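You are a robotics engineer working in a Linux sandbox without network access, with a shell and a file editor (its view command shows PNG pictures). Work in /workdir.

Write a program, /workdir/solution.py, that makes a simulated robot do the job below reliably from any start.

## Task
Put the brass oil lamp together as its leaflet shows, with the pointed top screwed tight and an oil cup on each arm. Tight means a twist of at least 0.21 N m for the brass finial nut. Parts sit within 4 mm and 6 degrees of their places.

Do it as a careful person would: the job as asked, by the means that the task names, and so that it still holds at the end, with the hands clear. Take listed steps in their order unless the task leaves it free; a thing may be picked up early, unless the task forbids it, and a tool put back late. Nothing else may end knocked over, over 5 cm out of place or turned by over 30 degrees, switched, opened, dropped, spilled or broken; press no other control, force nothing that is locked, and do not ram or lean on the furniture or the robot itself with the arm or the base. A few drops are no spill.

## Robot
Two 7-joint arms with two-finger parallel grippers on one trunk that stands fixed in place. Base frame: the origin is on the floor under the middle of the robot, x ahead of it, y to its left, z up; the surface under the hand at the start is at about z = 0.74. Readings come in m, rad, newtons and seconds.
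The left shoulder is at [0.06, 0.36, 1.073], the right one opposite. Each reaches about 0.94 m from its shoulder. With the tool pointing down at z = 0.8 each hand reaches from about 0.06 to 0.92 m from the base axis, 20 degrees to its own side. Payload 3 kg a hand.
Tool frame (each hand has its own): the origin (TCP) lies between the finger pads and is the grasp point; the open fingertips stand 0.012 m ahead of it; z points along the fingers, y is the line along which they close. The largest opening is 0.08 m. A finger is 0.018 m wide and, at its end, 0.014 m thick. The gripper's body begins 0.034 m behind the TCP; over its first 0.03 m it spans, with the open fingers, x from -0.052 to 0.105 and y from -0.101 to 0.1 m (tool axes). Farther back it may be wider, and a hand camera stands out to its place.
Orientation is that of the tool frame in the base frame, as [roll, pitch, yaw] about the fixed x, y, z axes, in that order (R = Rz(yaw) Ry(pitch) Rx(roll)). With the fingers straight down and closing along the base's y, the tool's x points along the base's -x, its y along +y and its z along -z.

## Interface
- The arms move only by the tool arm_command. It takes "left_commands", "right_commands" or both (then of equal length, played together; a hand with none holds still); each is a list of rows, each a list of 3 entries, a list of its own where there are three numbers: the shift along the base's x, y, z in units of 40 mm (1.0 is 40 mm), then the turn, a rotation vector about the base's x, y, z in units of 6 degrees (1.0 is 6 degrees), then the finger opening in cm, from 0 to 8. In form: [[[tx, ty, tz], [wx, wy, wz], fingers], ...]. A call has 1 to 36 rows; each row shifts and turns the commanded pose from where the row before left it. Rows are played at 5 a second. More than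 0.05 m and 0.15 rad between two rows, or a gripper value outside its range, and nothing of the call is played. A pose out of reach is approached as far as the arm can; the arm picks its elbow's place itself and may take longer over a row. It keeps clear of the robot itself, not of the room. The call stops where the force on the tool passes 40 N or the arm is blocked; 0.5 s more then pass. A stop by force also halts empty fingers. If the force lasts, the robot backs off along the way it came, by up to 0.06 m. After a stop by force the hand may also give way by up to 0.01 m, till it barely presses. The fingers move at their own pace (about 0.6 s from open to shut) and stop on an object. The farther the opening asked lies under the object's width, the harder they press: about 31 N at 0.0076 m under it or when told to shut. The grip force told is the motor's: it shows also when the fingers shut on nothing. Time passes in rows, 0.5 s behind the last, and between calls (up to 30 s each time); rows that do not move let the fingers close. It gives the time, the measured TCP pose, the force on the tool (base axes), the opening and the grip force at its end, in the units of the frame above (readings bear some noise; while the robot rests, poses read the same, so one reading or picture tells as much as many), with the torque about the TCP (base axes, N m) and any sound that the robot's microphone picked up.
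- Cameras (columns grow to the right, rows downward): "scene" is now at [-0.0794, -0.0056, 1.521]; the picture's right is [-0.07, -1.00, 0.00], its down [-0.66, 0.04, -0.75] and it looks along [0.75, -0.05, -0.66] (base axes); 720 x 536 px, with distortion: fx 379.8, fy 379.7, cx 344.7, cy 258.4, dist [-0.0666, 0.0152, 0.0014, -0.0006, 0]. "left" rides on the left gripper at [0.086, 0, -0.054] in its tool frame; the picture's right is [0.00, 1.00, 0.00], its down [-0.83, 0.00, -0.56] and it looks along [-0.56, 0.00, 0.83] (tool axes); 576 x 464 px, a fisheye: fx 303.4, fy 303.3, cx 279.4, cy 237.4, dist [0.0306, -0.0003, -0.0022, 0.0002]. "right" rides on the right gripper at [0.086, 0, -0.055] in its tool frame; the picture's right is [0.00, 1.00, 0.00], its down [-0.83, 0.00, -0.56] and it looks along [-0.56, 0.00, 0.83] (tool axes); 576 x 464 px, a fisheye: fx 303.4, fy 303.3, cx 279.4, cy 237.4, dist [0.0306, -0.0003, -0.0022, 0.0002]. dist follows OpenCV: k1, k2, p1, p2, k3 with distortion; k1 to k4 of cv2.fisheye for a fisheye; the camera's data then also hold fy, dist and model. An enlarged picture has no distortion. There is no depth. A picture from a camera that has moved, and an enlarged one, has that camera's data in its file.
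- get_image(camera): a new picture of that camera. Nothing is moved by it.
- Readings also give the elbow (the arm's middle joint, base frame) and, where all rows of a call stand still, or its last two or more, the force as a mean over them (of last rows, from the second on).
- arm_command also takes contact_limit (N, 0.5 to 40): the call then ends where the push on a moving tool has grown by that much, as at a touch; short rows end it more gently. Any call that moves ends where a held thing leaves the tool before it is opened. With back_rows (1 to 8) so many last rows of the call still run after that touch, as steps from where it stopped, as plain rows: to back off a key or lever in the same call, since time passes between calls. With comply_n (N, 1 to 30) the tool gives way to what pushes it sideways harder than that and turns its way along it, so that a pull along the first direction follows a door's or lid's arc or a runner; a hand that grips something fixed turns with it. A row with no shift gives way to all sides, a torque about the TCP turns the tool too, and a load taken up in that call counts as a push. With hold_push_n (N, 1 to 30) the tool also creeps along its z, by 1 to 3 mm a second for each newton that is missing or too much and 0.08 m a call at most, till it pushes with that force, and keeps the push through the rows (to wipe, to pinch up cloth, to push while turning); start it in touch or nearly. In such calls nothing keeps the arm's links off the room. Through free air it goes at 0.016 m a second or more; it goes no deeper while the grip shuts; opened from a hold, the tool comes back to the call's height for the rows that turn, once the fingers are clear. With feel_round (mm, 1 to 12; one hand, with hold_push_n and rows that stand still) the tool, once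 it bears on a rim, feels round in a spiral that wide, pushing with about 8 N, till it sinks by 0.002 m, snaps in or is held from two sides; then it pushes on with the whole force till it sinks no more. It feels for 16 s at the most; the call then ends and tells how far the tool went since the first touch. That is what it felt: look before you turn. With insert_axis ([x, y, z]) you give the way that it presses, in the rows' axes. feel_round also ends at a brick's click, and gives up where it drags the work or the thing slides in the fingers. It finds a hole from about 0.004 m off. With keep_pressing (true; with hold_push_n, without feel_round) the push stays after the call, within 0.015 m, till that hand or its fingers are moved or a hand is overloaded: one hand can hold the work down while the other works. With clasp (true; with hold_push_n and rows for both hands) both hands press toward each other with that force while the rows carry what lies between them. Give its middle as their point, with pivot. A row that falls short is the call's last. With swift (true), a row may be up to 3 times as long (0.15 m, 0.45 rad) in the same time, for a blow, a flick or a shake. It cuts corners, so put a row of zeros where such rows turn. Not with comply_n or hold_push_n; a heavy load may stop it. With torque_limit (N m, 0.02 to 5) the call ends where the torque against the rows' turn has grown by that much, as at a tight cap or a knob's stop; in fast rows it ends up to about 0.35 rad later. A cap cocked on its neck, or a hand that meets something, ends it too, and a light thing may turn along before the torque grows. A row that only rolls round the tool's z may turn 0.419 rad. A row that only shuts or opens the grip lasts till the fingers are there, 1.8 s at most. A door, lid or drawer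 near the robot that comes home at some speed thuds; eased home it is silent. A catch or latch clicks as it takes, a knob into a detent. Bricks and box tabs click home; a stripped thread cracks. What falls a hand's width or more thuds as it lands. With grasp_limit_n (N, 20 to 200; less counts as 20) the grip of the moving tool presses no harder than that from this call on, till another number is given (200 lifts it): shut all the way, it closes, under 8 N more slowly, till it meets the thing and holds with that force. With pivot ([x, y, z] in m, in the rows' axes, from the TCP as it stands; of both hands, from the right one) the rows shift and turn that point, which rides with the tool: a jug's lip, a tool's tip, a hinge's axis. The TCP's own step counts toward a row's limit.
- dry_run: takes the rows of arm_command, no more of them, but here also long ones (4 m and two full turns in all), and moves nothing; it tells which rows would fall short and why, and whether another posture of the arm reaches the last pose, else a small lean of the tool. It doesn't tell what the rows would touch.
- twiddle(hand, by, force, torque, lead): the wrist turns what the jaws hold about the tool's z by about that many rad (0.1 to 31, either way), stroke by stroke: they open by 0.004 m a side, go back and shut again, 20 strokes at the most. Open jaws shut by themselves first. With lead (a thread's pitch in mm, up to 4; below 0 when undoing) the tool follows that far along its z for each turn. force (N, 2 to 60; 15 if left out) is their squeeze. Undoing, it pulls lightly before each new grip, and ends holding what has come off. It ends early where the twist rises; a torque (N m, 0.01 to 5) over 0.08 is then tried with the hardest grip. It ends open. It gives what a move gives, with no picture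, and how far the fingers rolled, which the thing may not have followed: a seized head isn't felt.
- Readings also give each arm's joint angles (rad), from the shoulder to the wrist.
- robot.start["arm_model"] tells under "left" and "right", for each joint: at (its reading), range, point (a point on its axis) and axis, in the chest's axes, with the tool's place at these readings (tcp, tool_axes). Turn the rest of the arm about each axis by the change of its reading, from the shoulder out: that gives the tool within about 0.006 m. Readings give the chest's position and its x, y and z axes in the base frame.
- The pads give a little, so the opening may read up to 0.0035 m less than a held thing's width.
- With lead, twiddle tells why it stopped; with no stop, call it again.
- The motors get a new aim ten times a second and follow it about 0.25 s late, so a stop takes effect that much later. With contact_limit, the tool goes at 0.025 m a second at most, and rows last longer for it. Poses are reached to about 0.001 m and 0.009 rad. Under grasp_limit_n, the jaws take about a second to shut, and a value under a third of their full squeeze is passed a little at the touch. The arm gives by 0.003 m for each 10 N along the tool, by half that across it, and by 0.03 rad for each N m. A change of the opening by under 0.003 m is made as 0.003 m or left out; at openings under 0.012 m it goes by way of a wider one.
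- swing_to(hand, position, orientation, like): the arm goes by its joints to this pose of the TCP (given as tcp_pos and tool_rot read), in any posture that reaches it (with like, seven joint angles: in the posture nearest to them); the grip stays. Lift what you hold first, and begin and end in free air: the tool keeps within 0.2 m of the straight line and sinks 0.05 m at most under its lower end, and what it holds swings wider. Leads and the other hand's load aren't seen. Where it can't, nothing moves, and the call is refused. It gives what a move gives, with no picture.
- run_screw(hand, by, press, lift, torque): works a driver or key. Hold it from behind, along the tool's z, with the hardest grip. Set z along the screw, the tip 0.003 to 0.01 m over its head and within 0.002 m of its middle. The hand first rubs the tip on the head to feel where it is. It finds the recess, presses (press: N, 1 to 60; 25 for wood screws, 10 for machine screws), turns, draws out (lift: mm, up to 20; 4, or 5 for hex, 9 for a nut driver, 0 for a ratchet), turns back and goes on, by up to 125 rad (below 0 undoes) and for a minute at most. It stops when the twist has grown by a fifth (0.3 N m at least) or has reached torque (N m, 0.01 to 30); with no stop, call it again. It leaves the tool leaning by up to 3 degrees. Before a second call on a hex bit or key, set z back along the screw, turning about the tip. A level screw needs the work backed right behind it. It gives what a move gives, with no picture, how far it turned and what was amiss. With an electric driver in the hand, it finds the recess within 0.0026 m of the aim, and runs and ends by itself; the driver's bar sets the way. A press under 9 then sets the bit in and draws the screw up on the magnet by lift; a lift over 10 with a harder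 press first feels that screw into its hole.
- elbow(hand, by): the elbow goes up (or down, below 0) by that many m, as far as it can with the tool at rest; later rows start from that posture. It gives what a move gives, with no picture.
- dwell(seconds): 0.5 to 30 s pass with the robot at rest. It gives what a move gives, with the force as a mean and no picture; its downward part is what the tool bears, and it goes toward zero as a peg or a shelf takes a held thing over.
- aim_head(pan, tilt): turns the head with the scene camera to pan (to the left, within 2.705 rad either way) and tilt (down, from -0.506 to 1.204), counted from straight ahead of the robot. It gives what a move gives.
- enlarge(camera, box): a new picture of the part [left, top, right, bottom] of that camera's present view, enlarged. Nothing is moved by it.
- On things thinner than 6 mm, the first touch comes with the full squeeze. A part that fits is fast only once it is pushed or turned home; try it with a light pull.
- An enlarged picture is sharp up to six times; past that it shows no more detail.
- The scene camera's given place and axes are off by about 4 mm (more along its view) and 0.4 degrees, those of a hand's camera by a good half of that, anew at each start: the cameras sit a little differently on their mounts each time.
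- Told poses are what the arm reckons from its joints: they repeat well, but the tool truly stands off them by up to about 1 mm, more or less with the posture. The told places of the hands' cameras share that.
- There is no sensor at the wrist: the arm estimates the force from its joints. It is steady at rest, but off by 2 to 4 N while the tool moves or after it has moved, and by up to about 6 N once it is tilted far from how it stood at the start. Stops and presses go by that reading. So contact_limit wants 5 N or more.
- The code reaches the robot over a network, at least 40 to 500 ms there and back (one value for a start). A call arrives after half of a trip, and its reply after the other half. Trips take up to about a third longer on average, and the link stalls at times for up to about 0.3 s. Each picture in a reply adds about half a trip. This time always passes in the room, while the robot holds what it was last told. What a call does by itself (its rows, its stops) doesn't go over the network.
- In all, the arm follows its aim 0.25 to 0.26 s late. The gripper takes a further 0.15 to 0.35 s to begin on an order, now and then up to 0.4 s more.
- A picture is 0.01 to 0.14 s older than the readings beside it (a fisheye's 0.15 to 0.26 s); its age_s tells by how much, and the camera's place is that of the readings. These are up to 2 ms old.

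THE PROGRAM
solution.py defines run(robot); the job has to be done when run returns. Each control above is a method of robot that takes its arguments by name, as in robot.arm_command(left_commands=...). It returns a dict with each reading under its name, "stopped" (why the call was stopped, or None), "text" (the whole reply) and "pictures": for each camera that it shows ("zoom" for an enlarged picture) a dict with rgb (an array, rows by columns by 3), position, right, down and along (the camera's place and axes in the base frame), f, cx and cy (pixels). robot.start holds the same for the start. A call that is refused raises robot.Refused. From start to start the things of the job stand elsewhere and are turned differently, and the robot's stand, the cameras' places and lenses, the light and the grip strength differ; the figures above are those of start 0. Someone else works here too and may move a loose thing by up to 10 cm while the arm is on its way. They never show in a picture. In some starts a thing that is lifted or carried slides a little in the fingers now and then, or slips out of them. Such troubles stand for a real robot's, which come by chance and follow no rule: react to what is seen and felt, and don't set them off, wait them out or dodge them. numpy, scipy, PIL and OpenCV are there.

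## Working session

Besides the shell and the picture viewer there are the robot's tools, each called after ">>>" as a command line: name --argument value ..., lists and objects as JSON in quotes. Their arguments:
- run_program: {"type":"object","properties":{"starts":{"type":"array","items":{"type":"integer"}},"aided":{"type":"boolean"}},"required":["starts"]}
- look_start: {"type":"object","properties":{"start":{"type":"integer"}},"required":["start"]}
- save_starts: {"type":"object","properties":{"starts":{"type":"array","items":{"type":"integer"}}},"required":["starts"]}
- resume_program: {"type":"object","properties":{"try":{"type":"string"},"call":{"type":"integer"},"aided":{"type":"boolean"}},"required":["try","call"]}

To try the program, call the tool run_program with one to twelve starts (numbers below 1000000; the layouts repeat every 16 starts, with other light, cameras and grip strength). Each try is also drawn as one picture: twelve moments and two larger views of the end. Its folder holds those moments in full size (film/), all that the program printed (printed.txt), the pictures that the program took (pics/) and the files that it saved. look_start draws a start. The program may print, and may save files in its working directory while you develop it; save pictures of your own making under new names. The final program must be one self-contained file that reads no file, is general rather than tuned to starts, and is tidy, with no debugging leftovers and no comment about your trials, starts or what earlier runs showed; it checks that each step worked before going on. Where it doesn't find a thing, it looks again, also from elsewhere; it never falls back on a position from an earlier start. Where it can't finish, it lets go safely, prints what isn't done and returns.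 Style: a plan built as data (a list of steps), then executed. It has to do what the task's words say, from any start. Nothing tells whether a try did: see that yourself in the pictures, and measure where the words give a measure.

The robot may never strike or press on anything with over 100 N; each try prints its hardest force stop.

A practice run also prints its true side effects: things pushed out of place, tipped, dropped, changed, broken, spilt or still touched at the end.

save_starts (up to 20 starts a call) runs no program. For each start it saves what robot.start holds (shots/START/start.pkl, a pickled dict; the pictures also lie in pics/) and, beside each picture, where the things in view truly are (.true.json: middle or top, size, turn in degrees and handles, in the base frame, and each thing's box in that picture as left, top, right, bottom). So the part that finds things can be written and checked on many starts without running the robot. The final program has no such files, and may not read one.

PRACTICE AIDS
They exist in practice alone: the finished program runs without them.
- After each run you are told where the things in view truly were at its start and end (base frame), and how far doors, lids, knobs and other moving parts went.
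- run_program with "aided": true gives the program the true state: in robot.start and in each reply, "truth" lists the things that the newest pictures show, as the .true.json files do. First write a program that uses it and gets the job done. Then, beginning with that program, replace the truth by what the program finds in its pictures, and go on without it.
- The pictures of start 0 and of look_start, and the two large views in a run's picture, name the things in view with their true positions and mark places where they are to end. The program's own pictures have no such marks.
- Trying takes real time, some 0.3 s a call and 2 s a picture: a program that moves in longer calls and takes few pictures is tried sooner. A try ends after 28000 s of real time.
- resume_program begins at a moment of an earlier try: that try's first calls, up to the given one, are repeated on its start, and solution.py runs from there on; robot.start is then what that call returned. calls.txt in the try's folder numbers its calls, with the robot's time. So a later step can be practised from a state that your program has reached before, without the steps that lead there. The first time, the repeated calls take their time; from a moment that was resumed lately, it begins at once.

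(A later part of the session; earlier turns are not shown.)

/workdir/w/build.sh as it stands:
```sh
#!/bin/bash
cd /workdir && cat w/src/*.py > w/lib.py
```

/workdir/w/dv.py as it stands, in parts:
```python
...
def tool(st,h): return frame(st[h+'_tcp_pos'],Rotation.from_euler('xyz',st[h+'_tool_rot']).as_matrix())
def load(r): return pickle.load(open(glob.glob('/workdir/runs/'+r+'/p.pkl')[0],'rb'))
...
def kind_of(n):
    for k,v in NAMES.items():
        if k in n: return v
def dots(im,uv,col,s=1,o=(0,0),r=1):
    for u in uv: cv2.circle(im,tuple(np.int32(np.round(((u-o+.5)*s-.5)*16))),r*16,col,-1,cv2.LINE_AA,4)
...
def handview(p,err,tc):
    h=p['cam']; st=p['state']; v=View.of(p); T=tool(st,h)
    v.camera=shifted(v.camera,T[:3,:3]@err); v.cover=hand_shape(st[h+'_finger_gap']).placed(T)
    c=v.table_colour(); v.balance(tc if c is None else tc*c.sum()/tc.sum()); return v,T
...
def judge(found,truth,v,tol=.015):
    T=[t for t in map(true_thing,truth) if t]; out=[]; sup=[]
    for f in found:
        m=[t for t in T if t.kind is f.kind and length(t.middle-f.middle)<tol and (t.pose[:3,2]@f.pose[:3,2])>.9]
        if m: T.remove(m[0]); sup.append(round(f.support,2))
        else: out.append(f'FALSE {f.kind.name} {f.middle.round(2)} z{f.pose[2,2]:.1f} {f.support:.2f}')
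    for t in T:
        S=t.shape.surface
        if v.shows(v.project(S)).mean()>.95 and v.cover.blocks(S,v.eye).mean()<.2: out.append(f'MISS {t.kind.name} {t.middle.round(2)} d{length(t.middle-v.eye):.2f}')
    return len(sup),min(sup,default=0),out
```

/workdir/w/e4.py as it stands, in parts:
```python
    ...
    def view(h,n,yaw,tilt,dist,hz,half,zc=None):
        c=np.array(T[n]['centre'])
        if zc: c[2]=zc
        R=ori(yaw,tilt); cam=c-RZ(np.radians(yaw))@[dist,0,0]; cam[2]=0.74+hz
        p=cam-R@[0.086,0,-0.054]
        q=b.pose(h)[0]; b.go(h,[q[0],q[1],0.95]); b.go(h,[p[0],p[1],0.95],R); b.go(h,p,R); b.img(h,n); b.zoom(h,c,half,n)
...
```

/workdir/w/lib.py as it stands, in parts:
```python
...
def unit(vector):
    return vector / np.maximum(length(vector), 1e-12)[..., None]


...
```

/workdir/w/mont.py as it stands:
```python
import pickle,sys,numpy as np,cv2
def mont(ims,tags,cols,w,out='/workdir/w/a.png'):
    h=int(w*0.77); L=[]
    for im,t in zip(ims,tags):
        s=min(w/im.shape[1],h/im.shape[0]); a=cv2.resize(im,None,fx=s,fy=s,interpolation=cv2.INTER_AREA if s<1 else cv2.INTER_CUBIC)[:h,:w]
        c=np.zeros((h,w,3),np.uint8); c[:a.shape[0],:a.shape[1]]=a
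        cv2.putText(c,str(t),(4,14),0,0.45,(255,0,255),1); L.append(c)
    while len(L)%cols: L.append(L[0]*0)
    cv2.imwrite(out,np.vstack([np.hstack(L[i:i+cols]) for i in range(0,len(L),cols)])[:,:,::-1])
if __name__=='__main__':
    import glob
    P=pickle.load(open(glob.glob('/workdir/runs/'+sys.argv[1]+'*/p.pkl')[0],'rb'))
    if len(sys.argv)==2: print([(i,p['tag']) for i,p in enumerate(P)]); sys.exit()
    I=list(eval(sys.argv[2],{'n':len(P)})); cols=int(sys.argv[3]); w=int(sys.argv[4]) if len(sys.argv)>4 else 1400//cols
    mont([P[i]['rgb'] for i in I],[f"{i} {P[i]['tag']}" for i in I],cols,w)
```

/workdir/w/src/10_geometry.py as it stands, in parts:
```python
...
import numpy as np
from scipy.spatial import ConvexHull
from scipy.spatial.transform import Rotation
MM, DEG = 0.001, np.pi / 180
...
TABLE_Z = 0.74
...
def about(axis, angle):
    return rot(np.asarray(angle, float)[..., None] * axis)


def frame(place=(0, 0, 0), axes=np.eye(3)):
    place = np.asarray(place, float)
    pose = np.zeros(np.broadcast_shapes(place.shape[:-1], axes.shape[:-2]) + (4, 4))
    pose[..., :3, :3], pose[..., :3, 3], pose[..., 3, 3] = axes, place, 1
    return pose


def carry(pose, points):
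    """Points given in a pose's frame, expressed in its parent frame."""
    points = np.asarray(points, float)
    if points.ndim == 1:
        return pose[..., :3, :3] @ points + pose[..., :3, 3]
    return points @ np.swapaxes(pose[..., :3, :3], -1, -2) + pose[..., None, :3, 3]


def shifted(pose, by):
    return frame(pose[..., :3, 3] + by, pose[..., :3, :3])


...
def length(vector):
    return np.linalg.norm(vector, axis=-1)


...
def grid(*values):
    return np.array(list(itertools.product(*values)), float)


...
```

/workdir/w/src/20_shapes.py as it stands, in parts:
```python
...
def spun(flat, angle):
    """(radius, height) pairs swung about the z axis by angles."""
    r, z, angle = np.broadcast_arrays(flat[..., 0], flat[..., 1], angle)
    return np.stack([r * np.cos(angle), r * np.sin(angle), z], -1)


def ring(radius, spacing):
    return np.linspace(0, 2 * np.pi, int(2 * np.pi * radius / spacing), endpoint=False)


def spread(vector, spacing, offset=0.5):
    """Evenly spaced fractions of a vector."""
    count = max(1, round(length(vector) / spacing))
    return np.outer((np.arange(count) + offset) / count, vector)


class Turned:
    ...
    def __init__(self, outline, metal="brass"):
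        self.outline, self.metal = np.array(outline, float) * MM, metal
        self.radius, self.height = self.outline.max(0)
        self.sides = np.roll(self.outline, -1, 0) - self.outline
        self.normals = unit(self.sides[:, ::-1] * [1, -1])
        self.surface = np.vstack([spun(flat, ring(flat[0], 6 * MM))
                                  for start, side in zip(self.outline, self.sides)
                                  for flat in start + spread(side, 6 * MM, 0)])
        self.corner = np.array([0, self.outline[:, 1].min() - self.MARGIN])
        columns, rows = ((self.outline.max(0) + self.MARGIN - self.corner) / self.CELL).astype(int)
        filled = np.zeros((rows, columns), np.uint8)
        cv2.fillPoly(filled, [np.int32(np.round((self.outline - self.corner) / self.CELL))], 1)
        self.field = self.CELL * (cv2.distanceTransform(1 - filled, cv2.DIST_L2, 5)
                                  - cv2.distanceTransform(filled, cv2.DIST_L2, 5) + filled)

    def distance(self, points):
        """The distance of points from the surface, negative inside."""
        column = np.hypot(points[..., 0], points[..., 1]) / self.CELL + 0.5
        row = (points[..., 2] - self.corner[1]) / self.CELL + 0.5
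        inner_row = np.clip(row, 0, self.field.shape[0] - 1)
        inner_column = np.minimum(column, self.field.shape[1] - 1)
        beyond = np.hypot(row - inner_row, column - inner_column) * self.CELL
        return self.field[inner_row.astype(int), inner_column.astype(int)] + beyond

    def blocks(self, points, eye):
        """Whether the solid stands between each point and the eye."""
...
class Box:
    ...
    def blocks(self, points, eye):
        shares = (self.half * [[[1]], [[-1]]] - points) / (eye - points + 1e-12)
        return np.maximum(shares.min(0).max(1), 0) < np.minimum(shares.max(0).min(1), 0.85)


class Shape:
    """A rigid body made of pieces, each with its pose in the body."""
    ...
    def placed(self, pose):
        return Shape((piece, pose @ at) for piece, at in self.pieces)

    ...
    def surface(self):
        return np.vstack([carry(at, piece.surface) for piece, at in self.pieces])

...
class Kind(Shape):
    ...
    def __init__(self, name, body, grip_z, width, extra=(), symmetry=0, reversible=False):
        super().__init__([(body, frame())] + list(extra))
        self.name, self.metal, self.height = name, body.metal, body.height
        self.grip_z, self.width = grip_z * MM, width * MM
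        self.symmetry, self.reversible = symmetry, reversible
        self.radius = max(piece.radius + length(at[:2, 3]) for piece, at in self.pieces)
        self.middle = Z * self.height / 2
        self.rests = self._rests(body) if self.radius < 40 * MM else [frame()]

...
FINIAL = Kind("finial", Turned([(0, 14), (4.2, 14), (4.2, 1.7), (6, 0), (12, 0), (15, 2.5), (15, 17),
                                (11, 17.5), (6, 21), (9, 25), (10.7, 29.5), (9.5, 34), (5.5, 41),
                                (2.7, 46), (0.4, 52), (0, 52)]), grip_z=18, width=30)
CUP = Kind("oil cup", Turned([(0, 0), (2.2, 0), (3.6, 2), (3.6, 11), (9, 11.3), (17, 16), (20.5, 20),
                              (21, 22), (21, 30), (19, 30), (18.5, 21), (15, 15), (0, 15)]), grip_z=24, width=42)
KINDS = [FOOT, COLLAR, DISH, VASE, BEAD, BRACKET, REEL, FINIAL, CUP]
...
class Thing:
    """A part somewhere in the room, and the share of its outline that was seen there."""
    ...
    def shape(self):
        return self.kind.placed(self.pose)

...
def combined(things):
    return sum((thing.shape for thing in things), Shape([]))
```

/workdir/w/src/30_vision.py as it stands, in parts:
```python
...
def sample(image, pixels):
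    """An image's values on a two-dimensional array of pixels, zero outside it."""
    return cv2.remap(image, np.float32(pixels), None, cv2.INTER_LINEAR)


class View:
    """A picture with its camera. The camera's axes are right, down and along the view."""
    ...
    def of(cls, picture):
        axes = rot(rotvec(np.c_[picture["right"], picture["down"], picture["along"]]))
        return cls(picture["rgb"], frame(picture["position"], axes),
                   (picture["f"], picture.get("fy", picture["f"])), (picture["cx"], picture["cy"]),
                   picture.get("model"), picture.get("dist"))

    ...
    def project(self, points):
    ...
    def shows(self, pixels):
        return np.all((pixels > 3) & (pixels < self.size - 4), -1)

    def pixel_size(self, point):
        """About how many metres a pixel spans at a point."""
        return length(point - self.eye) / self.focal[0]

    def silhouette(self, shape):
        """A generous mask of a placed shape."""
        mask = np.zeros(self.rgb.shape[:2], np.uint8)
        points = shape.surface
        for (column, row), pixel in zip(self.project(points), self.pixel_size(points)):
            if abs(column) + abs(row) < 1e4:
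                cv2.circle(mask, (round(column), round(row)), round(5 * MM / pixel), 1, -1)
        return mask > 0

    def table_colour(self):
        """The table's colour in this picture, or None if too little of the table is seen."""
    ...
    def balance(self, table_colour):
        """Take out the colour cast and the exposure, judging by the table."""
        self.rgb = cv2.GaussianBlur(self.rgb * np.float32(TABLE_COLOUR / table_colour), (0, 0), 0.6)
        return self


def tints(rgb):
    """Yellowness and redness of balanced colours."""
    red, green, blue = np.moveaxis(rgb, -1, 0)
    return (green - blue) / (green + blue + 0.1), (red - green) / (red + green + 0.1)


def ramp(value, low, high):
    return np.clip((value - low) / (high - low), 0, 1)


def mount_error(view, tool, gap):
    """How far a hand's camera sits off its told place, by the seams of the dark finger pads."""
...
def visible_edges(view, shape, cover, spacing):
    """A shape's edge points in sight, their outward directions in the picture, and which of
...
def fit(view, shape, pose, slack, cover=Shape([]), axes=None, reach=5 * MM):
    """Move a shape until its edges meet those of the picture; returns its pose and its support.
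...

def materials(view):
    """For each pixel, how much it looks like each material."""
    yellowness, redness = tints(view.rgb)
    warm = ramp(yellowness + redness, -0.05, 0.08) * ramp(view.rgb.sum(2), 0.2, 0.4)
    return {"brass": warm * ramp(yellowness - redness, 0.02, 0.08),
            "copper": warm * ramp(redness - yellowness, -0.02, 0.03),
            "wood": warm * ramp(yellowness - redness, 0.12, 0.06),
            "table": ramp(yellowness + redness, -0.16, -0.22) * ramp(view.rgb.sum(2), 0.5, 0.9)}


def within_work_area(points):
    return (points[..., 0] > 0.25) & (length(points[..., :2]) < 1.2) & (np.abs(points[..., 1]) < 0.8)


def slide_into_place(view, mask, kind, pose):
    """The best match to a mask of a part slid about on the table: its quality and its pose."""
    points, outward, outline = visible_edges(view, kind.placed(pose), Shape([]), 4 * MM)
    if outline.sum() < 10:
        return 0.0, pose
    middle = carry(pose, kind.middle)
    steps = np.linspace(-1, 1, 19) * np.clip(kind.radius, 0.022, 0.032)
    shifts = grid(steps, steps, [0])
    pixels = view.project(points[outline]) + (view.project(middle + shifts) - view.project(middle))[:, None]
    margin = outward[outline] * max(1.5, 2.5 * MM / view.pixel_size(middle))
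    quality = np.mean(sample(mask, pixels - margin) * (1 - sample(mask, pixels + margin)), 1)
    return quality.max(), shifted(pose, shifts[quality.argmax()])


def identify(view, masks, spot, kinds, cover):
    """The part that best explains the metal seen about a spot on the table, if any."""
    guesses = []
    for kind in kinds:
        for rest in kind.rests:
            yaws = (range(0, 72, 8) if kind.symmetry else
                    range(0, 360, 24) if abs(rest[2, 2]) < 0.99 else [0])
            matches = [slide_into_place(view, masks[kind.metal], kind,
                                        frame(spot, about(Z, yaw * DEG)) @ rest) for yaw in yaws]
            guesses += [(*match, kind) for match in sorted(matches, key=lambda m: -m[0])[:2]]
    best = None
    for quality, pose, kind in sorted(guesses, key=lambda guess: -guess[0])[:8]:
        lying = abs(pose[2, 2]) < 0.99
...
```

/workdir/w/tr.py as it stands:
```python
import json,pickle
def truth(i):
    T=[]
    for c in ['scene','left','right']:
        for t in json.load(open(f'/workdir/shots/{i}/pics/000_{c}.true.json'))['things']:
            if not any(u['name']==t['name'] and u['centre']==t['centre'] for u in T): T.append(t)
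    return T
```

View /workdir/w/a.png

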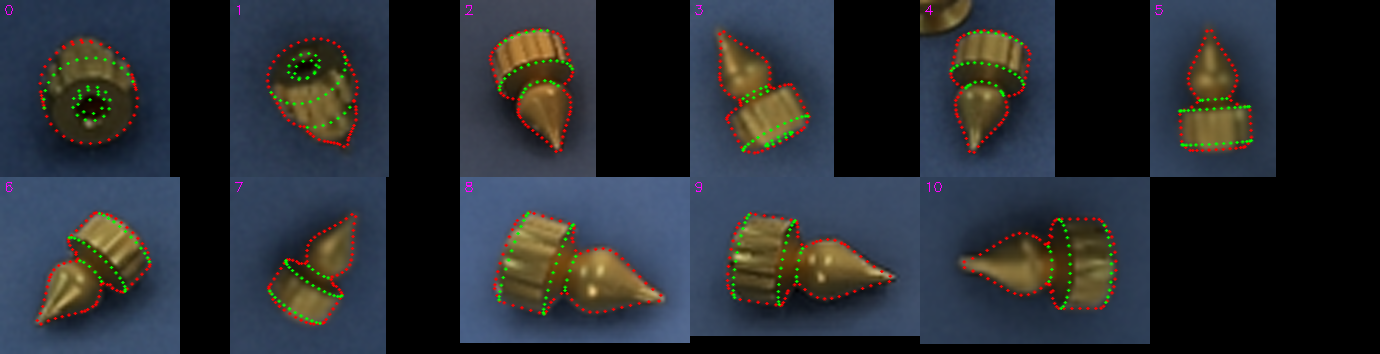

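```bash
cd /workdir && python3 - <<'E'
s=open('w/src/30_vision.py').read()
a=s.index('def materials(')
s=s[:a]+'''def materials(view):
    """For each pixel, how much it looks like brass, copper, any metal or wood, and the table."""
    yellowness, redness = tints(view.rgb)
    warm = ramp(yellowness + redness, -0.05, 0.08) * ramp(view.rgb.sum(2), 0.2, 0.4)
    return {"brass": warm * ramp(yellowness - redness, 0.03, 0.09),
            "copper": warm * ramp(redness - yellowness, -0.02, 0.03),
            "warm": ramp(yellowness + redness, 0.08, 0.2),
            "table": ramp(yellowness + redness, -0.16, -0.22) * ramp(view.rgb.sum(2), 0.5, 0.9)}


def within_work_area(points):
    return (points[..., 0] > 0.25) & (length(points[..., :2]) < 1.16) & (np.abs(points[..., 1]) < 0.7)


def slide_into_place(view, mask, kind, pose):
    """The best match to a mask of a part that is slid about on the table."""
    points, outward, outline = visible_edges(view, kind.placed(pose), Shape([]), 4 * MM)
    if outline.sum() < 10:
        return Thing(kind, pose, 0.0)
    middle = carry(pose, kind.middle)
    steps = np.linspace(-1, 1, 19) * np.clip(kind.radius, 0.022, 0.032)
    shifts = grid(steps, steps, [0])
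    moves = view.project(middle + shifts) - view.project(middle)
    pixels = view.project(points[outline]) + moves[:, None]
    margin = outward[outline] * max(1.5, 2.5 * MM / view.pixel_size(middle))
    quality = np.mean(sample(mask, pixels - margin) * (1 - sample(mask, pixels + margin)), 1)
    return Thing(kind, shifted(pose, shifts[quality.argmax()]), quality.max())


def settle(view, masks, guess, cover):
    """A guessed part fitted to the picture as it rests on the table."""
    kind = guess.kind
    turns = kind.symmetry > 0 or abs(guess.pose[2, 2]) < 0.99
    pose, support = fit(view, kind, guess.pose, (6, 6, 1.5 if kind is CUP else 0.2, 0, 0, 12 * turns),
                        cover, frame(guess.middle), 3 * MM)
    surface = kind.placed(pose).surface
    pixels = view.project(surface[~(cover + view.cover).blocks(surface, view.eye)])
    if len(pixels) < 0.4 * len(surface):
        return Thing(kind, pose, 0.0)
    return Thing(kind, pose, support * np.sqrt(sample(masks[kind.metal], pixels[None]).mean()))


def identify(view, masks, spot, kinds, cover):
    """The part that best explains the metal seen about a spot on the table, if any."""
    def merit(thing):
        return thing.support * (1 if thing.upright or thing.kind is FINIAL else 0.85)

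    things = []
    for first, last in ((0, 1), (1, None)):
        guesses = []
        for kind, rest in ((kind, rest) for kind in kinds for rest in kind.rests[first:last]):
            yaws = (range(0, 72, 9) if kind.symmetry else
                    range(0, 360, 24) if abs(rest[2, 2]) < 0.99 else [0])
            guesses += sorted((slide_into_place(view, masks[kind.metal], kind,
                                                frame(spot, about(Z, yaw * DEG)) @ rest)
                               for yaw in yaws), key=merit)[-2:]
        things += [settle(view, masks, guess, cover) for guess in sorted(guesses, key=merit)[-6:]
                   if guess.support > 0.4]
        if any(thing.support > 0.68 for thing in things):
            break
    return max((thing for thing in things if merit(thing) > 0.42), key=merit, default=None)


def detect(view, known, area=within_work_area):
    """The parts that lie on the table within an area, the known things aside."""
    masks, ground = materials(view), view.ground(TABLE_Z + 15 * MM)
    metal = np.uint8((masks["brass"] + masks["copper"] > 0.6) & view.table_top(masks))
    metal = cv2.morphologyEx(metal, cv2.MORPH_CLOSE, np.ones((3, 3)))
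    girth = cv2.distanceTransform(metal, cv2.DIST_L2, 5) * view.pixel_size(ground) * area(ground)
    for thing in known:
        girth[view.silhouette(thing.shape)] = 0
    found = []
    while girth.max() > 5.5 * MM:
        seed = np.unravel_index(girth.argmax(), girth.shape)
        spot, size = ground[seed], girth[seed]
        apart = length(ground - spot) - size
        girth[apart < 10 * MM] = 0
        if masks["table"][apart < 40 * MM].mean() < 0.15:
            continue
        metal = max(("brass", "copper"), key=lambda name: masks[name][apart < 0].sum())
        kinds = [kind for kind in KINDS if kind.metal == metal and kind.radius + 8 * MM > size]
        cover = combined(thing for thing in known + found if length(thing.middle - spot) < 0.3)
        thing = identify(view, masks, [*spot[:2], TABLE_Z], kinds, cover)
        if thing:
            inside = view.silhouette(thing.shape)
            around = view.silhouette(thing.shape, 12 * MM) & ~inside
            girth[inside] = 0
            whole = view.shows(view.project(thing.shape.surface)).mean() > 0.85
            if whole and (masks["table"] + masks["warm"])[around].mean() > 0.5:
                found.append(thing)
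    return found


def furniture(view, things):
    """The spots where nothing fixed stands on the table, and points on what does stand there."""
    masks = materials(view)
    top = view.table_top(masks)
    other = (masks["table"] < 0.5) & ~view.silhouette(combined(things), 8 * MM)
    spots = grid(np.arange(0.25, 1.2, 0.0125), np.arange(-0.7, 0.7, 0.0125), [TABLE_Z])
    spots = spots[within_work_area(spots)]

    def covers(mask, points):
        solid = cv2.morphologyEx(np.float32(mask), cv2.MORPH_OPEN, np.ones((5, 5)))
        return sample(solid, view.project(points)) > 0.5

    # What is wooden lies flat; what is pale is taken to be as tall as the picture allows.
    taken = covers(other & top, spots[None])[0]
    columns = spots + np.arange(0, 0.3, 0.02)[:, None, None] * Z
    tall = np.logical_and.accumulate(covers(masks["table"] < 0.5, columns))
    tall &= covers(other & top & (masks["warm"] < 0.5), spots[None])
    inner = cKDTree(spots[~tall[0]]).query(spots)[0] > 0.02
    return (spots[covers(top, spots[None])[0] & ~taken],
            np.vstack([spots[taken & ~inner] + 14 * MM * Z, columns[tall & ~inner]]))

'''
s=s.replace('''    def silhouette(self, shape):
        """A generous mask of a placed shape."""''','''    def table_top(self, masks):
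        """The mask of the table with all that stands on it."""
        table = cv2.morphologyEx(np.uint8(masks["table"] > 0.5), cv2.MORPH_OPEN, np.ones((5, 5)))
        patches, _ = cv2.findContours(table, cv2.RETR_EXTERNAL, cv2.CHAIN_APPROX_SIMPLE)
        top = np.zeros_like(table)
        if patches:
            cv2.fillConvexPoly(top, cv2.convexHull(max(patches, key=cv2.contourArea)), 1)
        return top > 0

    def silhouette(self, shape, margin=5 * MM):
        """The mask of a placed shape."""''').replace("round(5 * MM / pixel)","round(margin / pixel)")
open('w/src/30_vision.py','w').write(s)
s=open('w/src/20_shapes.py').read()
s=s.replace("return np.vstack([carry(at, piece.surface) for piece, at in self.pieces])","return np.vstack([np.zeros((0, 3))] + [carry(at, piece.surface) for piece, at in self.pieces])")
open('w/src/20_shapes.py','w').write(s)
E
sed -i 's/import ConvexHull$/import ConvexHull, cKDTree/' w/src/10_geometry.py; w/build.sh
sed -i 's/and (t.pose\[:3,2\]@f.pose\[:3,2\])>.9/and abs(t.pose[2,2]-f.pose[2,2])<.2/' w/dv.py
cat > w/t.py <<'E'
from dv import *
import time
from multiprocessing import Pool
def job(a):
    n,i=a; P=load(f'012_start{n}'); p=P[i]; v=View.of(p)
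    if i>2: v,T=handview(p,mount_error(v,tool(p['state'],p['cam']),.08),v.table_colour())
    else: v.balance(v.table_colour())
    t0=time.time(); F=detect(v,[]); return n,i,round(time.time()-t0,1),*judge(F,P[0]['state']['truth'],v,.025)
with Pool(2) as pl:
    for r in pl.map(job,[(n,i) for n in (17,18,4,7,28,1003) for i in (1,2,3,4)]): print(*r)
ims=[]
for n in (17,18,4,7,28,1003):
    P=load(f'012_start{n}'); v=View.of(P[0]); v.balance(v.table_colour())
    free,fixed=furniture(v,detect(v,[])); im=P[0]['rgb'].copy(); print(len(free),len(fixed),fixed[:,2].max())
    im=cv2.resize(im,None,fx=2,fy=2); dots(im,v.project(free),(0,255,0),2,r=0); dots(im,v.project(fixed),(255,0,0),2,r=0); ims.append(im[100:800,250:1250])
mont(ims,range(6),3,460)
from tr import truth
for i in sorted(map(int,os.listdir('shots')),key=lambda i:(i%16,i)):
    d=[(round(min(np.hypot(t['centre'][0]-.06,t['centre'][1]-s) for s in (.36,-.36)),3),t['name'].split()[-1]) for t in truth(i) if kind_of(t['name'])]
    print(i%16,i,max(d),end='; ')
E
OMP_NUM_THREADS=1 python3 w/t.py
```

```text
17 1 3.4 8 0.63 []
17 2 4.4 7 0.62 []
17 3 6.2 9 0.66 ['FALSE bell collar [0.57 0.01 0.75] z1.0 0.66', 'MISS oil cup [0.57 0.03 0.76] d0.39']
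17 4 6.1 7 0.62 ['FALSE bell collar [ 0.54 -0.19  0.75] z1.0 0.65', 'FALSE bell collar [ 0.63 -0.47  0.75] z1.0 0.70', 'FALSE bell collar [ 0.73 -0.32  0.75] z1.0 0.72', 'FALSE bell collar [ 0.73 -0.16  0.75] z1.0 0.64', 'MISS oil cup [ 0.72 -0.17  0.76] d0.39', 'MISS oil cup [ 0.72 -0.32  0.76] d0.36', 'MISS oil cup [ 0.55 -0.2   0.76] d0.37', 'MISS oil cup [ 0.63 -0.46  0.76] d0.37']
18 1 2.5 4 0.64 []
18 2 5.8 9 0.64 ['FALSE finial [ 0.84 -0.36  0.75] z-0.3 0.54', 'MISS oil cup [ 0.81 -0.36  0.76] d1.23']
18 3 5.3 6 0.49 ['FALSE finial [ 0.93 -0.29  0.75] z-0.3 0.50', 'MISS bracket [ 0.92 -0.28  0.75] d0.68']
18 4 7.8 7 0.58 ['FALSE bell collar [ 0.65 -0.3   0.75] z1.0 0.69', 'FALSE bell collar [ 0.79 -0.44  0.75] z1.0 0.58', 'FALSE oil cup [ 0.85 -0.49  0.76] z-1.0 0.69', 'FALSE bell collar [ 0.69 -0.37  0.75] z1.0 0.73', 'FALSE reel stem [ 0.63 -0.19  0.76] z1.0 0.48', 'MISS ball bead [ 0.63 -0.18  0.75] d0.37', 'MISS oil cup [ 0.78 -0.43  0.76] d0.41', 'MISS oil cup [ 0.69 -0.36  0.76] d0.36', 'MISS oil cup [ 0.65 -0.3   0.76] d0.35', 'MISS oil cup [ 0.84 -0.48  0.76] d0.45']
4 1 3.4 8 0.6 []
4 2 3.9 7 0.57 []
4 3 7.7 8 0.57 ['FALSE bell collar [0.58 0.08 0.75] z1.0 0.73', 'FALSE finial [ 0.76 -0.31  0.75] z-0.3 0.55', 'MISS oil cup [0.59 0.09 0.76] d0.37']
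4 4 7.8 6 0.43 ['FALSE bell collar [ 0.55 -0.46  0.75] z1.0 0.73', 'FALSE bell collar [ 0.61 -0.16  0.75] z1.0 0.64', 'FALSE bell collar [ 0.53 -0.18  0.75] z1.0 0.69', 'FALSE bell collar [ 0.72 -0.47  0.75] z1.0 0.65', 'FALSE finial [0.58 0.11 0.75] z-0.3 0.62', 'FALSE finial [0.78 0.28 0.75] z-0.3 0.66', 'MISS vase stem [0.78 0.27 0.76] d0.69', 'MISS oil cup [0.59 0.09 0.76] d0.53', 'MISS oil cup [ 0.61 -0.17  0.76] d0.37', 'MISS oil cup [ 0.54 -0.19  0.76] d0.37', 'MISS oil cup [ 0.56 -0.45  0.76] d0.37', 'MISS oil cup [ 0.71 -0.46  0.76] d0.38']
7 1 4.1 8 0.67 []
7 2 7.4 6 0.6 []
7 3 7.9 8 0.49 ['FALSE finial [ 0.63 -0.23  0.75] z-0.3 0.62', 'FALSE bell collar [ 0.55 -0.05  0.75] z1.0 0.56', 'FALSE finial [ 0.81 -0.36  0.75] z-0.3 0.61', 'MISS oil cup [ 0.56 -0.03  0.76] d0.43']
7 4 7.8 6 0.43 ['FALSE bell collar [ 0.65 -0.41  0.75] z1.0 0.75', 'FALSE bell collar [ 0.55 -0.19  0.75] z1.0 0.67', 'FALSE bell collar [ 0.81 -0.33  0.75] z1.0 0.65', 'MISS oil cup [ 0.55 -0.2   0.76] d0.37', 'MISS oil cup [ 0.64 -0.4   0.76] d0.36', 'MISS oil cup [ 0.79 -0.33  0.76] d0.39']
28 1 4.0 9 0.61 []
28 2 4.3 5 0.61 []
28 3 6.0 8 0.42 ['FALSE bell collar [0.72 0.1  0.75] z1.0 0.73', 'FALSE finial [0.63 0.16 0.77] z1.0 0.73', 'MISS vase stem [0.62 0.16 0.76] d0.34', 'MISS oil cup [0.71 0.11 0.76] d0.37']
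28 4 7.3 8 0.48 ['FALSE bell collar [ 0.54 -0.26  0.75] z1.0 0.69', 'FALSE bell collar [ 0.55 -0.19  0.75] z1.0 0.68', 'MISS oil cup [ 0.54 -0.26  0.76] d0.35', 'MISS oil cup [ 0.55 -0.2   0.76] d0.36']
1003 1 5.5 10 0.49 []
1003 2 6.6 4 0.61 []
1003 3 6.3 9 0.47 ['FALSE bell collar [0.64 0.08 0.75] z1.0 0.75', 'FALSE bell collar [ 0.54 -0.02  0.75] z1.0 0.59', 'MISS oil cup [0.64 0.1  0.76] d0.36', 'MISS oil cup [0.55 0.   0.76] d0.41']
1003 4 9.4 9 0.61 ['FALSE bell collar [ 0.77 -0.31  0.75] z1.0 0.71', 'FALSE finial [0.65 0.17 0.77] z1.0 0.59', 'MISS oil cup [ 0.75 -0.31  0.76] d0.37']
3740 2606 1.02
3148 1599 1.02
3730 2495 1.02
4026 2674 1.02
3749 3130 1.02
3823 3306 1.02
0 0 (np.float64(0.805), 'dish'); 0 16 (np.float64(0.805), 'dish'); 1 1 (np.float64(0.875), 'stem'); 1 17 (np.float64(0.875), 'stem'); 2 2 (np.float64(0.861), 'bracket'); 2 18 (np.float64(0.861), 'bracket'); 2 34 (np.float64(0.861), 'bracket'); 2 50 (np.float64(0.861), 'bracket'); 3 3 (np.float64(0.792), 'foot'); 3 19 (np.float64(0.792), 'foot'); 4 4 (np.float64(0.848), 'dish'); 4 20 (np.float64(0.849), 'dish'); 5 5 (np.float64(0.791), 'dish'); 5 21 (np.float64(0.791), 'dish'); 6 6 (np.float64(0.807), 'nut'); 6 22 (np.float64(0.807), 'nut'); 7 7 (np.float64(0.887), 'nut'); 7 23 (np.float64(0.887), 'nut'); 7 39 (np.float64(0.887), 'nut'); 7 20007 (np.float64(0.887), 'nut'); 8 8 (np.float64(0.872), 'dish'); 9 9 (np.float64(0.886), 'bead'); 9 25 (np.float64(0.886), 'bead'); 9 20009 (np.float64(0.886), 'bead'); 10 10 (np.float64(0.84), 'bead'); 10 1002 (np.float64(0.84), 'bead'); 11 11 (np.float64(0.868), 'dish'); 11 1003 (np.float64(0.868), 'dish'); 12 12 (np.float64(0.839), 'cup'); 13 13 (np.float64(0.838), 'dish'); 14 14 (np.float64(0.809), 'bead'); 15 15 (np.float64(0.863), 'dish'); 
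```

View /workdir/w/a.png

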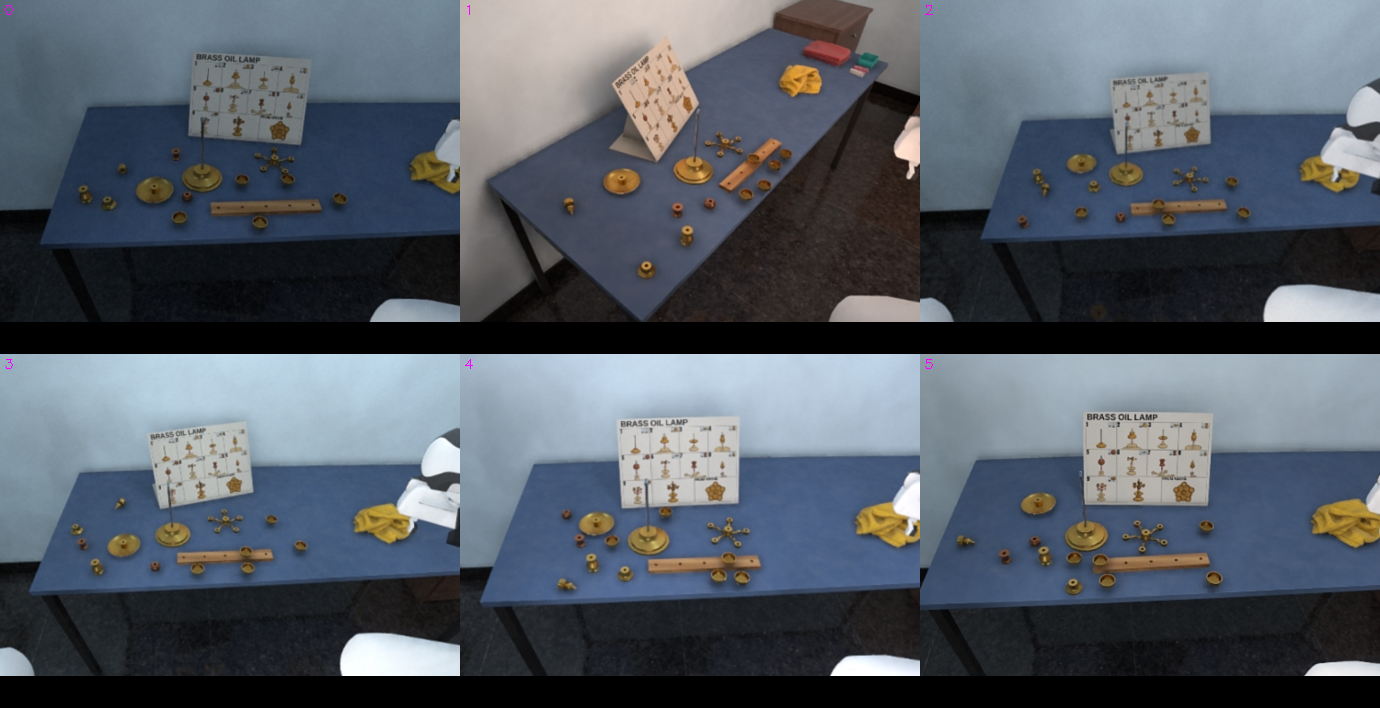

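```bash
cd /workdir && python3 - <<'E'
s=open('w/src/20_shapes.py').read()
s=s.replace('''        self.surface = np.vstack([spun(flat, ring(flat[0], 6 * MM))
                                  for start, side in zip(self.outline, self.sides)
                                  for flat in start + spread(side, 6 * MM, 0)])
''','''        self.surface = self._skin(6 * MM, 0)[:, :3]
        self.skin = self._skin(max(1.5 * MM, self.radius / 14), 0.5)
''')
s=s.replace('''    def distance(self, points):
        """The distance of points from the surface, negative inside."""''','''    def _skin(self, spacing, offset):
        """Rows of point and normal, all over the surface."""
        return np.vstack([np.c_[spun(flat, ring(flat[0], spacing)), spun(normal, ring(flat[0], spacing))]
                          for start, side, normal in zip(self.outline, self.sides, self.normals)
                          for flat in start + spread(side, spacing, offset)])

    def distance(self, points):
        """The distance of points from the surface, negative inside."""''')
s=s.replace("self.name, self.metal, self.height = name, body.metal, body.height","self.name, self.body, self.metal, self.height = name, body, body.metal, body.height")
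open('w/src/20_shapes.py','w').write(s)
s=open('w/src/30_vision.py').read()
a=s.index('    surface = kind.placed(pose).surface\n    pixels'); b=s.index('def identify')
s=s[:a]+'''    return Thing(kind, pose, support * likeness(view, masks, kind, pose, cover))


'''+s[b:]
s=s.replace('''def settle(''','''def likeness(view, masks, kind, pose, cover):
    """How well a part's metal and shading (bright on top, dark in the bore) show in the picture."""
    skin = kind.body.skin
    points, normals = carry(pose, skin[:, :3]), skin[:, 3:] @ pose[:3, :3].T
    facing = np.maximum(np.sum(normals * unit(view.eye - points), 1), 0)
    seen = (facing > 0) & view.shows(view.project(points))
    seen[seen] = ~(kind.placed(pose) + cover + view.cover).blocks((points + 0.3 * MM * normals)[seen],
                                                                  view.eye)
    if facing[seen].sum() < 0.25 * facing.sum():
        return 0.0
    in_bore = (length(skin[:, :2]) < 5 * MM) & (np.sum(skin[:, :2] * skin[:, 3:5], 1) < 0)
    shade = np.where(in_bore, 0, 0.55 + 0.45 * normals[:, 2] ** 3)[seen]
    pixels = view.project(points[seen])[None]
    scatter = np.cov(shade, sample(view.rgb, pixels)[0, :, :2].mean(1), aweights=facing[seen])
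    correlation = scatter[0, 1] / np.sqrt(scatter[0, 0] * scatter[1, 1] + 1e-9)
    filled = np.average(sample(masks[kind.metal], pixels)[0], weights=facing[seen])
    DEBUG.append((kind.name,round(pose[2,2],1),round(correlation,2),round(filled,2)))
    return np.sqrt(filled * ramp(correlation, -0.3, 0.75))


DEBUG=[]
def settle(''')
open('w/src/30_vision.py','w').write(s)
E
w/build.sh
cat > w/t.py <<'E'
from dv import *
import time,collections
from multiprocessing import Pool
def job(a):
    n,i=a; P=load(f'012_start{n}'); p=P[i]; v=View.of(p)
    if i>2: v,T=handview(p,mount_error(v,tool(p['state'],p['cam']),.08),v.table_colour())
    else: v.balance(v.table_colour())
    t0=time.time(); F=detect(v,[],within_work_area if i<3 else lambda g:length(g-v.eye)<.45); DEBUG.clear(); m=materials(v)
    for f in F: likeness(v,m,f.kind,f.pose,Shape([]))
    a,b,c=judge(F,P[0]['state']['truth'],v,.025)
    return n,i,round(time.time()-t0,1),a,b,[x for x in c if i<3 or x[0]=='F' or float(x[-4:])<.44],[(*d,f.support) for d,f in zip(DEBUG,F)]
D=collections.defaultdict(list)
with Pool(2) as pl:
    for r in pl.map(job,[(n,i) for n in (17,18,4,7,28,1003) for i in (1,2,3,4)]):
        if r[5]: print(*r[:-1])
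        for d in r[-1]: D[d[0],r[1]>2].append(d[2:])
for k in sorted(D): a=np.array(D[k]); print(k,len(a),a.min(0).round(2),np.median(a,0).round(2))
E
cp w/t.py w/t_detect.py; OMP_NUM_THREADS=1 python3 w/t.py
```

```text
18 4 7.2 8 0.56 ['MISS ball bead [ 0.63 -0.18  0.75] d0.37']
('ball bead', False) 8 [0.7  0.85 0.71] [0.8  0.88 0.8 ]
('ball bead', True) 6 [0.41 0.82 0.43] [0.66 0.85 0.62]
('bell collar', False) 6 [0.66 0.83 0.7 ] [0.8  0.86 0.73]
('bell collar', True) 5 [0.58 0.86 0.78] [0.7  0.89 0.83]
('bracket', False) 6 [0.81 0.89 0.82] [0.84 0.91 0.83]
('bracket', True) 5 [0.77 0.89 0.71] [0.8  0.91 0.78]
('drip dish', False) 6 [0.37 0.91 0.58] [0.4  0.94 0.63]
('drip dish', True) 6 [0.26 0.94 0.58] [0.46 0.96 0.62]
('finial', False) 6 [0.66 0.83 0.68] [0.72 0.85 0.72]
('finial', True) 5 [0.55 0.78 0.42] [0.68 0.83 0.73]
('foot', False) 8 [0.58 0.95 0.66] [0.7  0.96 0.69]
('foot', True) 8 [0.47 0.96 0.62] [0.54 0.97 0.73]
('oil cup', False) 33 [0.59 0.83 0.51] [0.81 0.88 0.7 ]
('oil cup', True) 30 [0.68 0.79 0.55] [0.76 0.9  0.66]
('reel stem', False) 7 [0.77 0.9  0.76] [0.81 0.91 0.79]
('reel stem', True) 6 [0.79 0.93 0.81] [0.82 0.94 0.87]
('vase stem', False) 6 [0.62 0.84 0.69] [0.76 0.86 0.76]
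('vase stem', True) 6 [0.8  0.78 0.76] [0.88 0.82 0.79]
```

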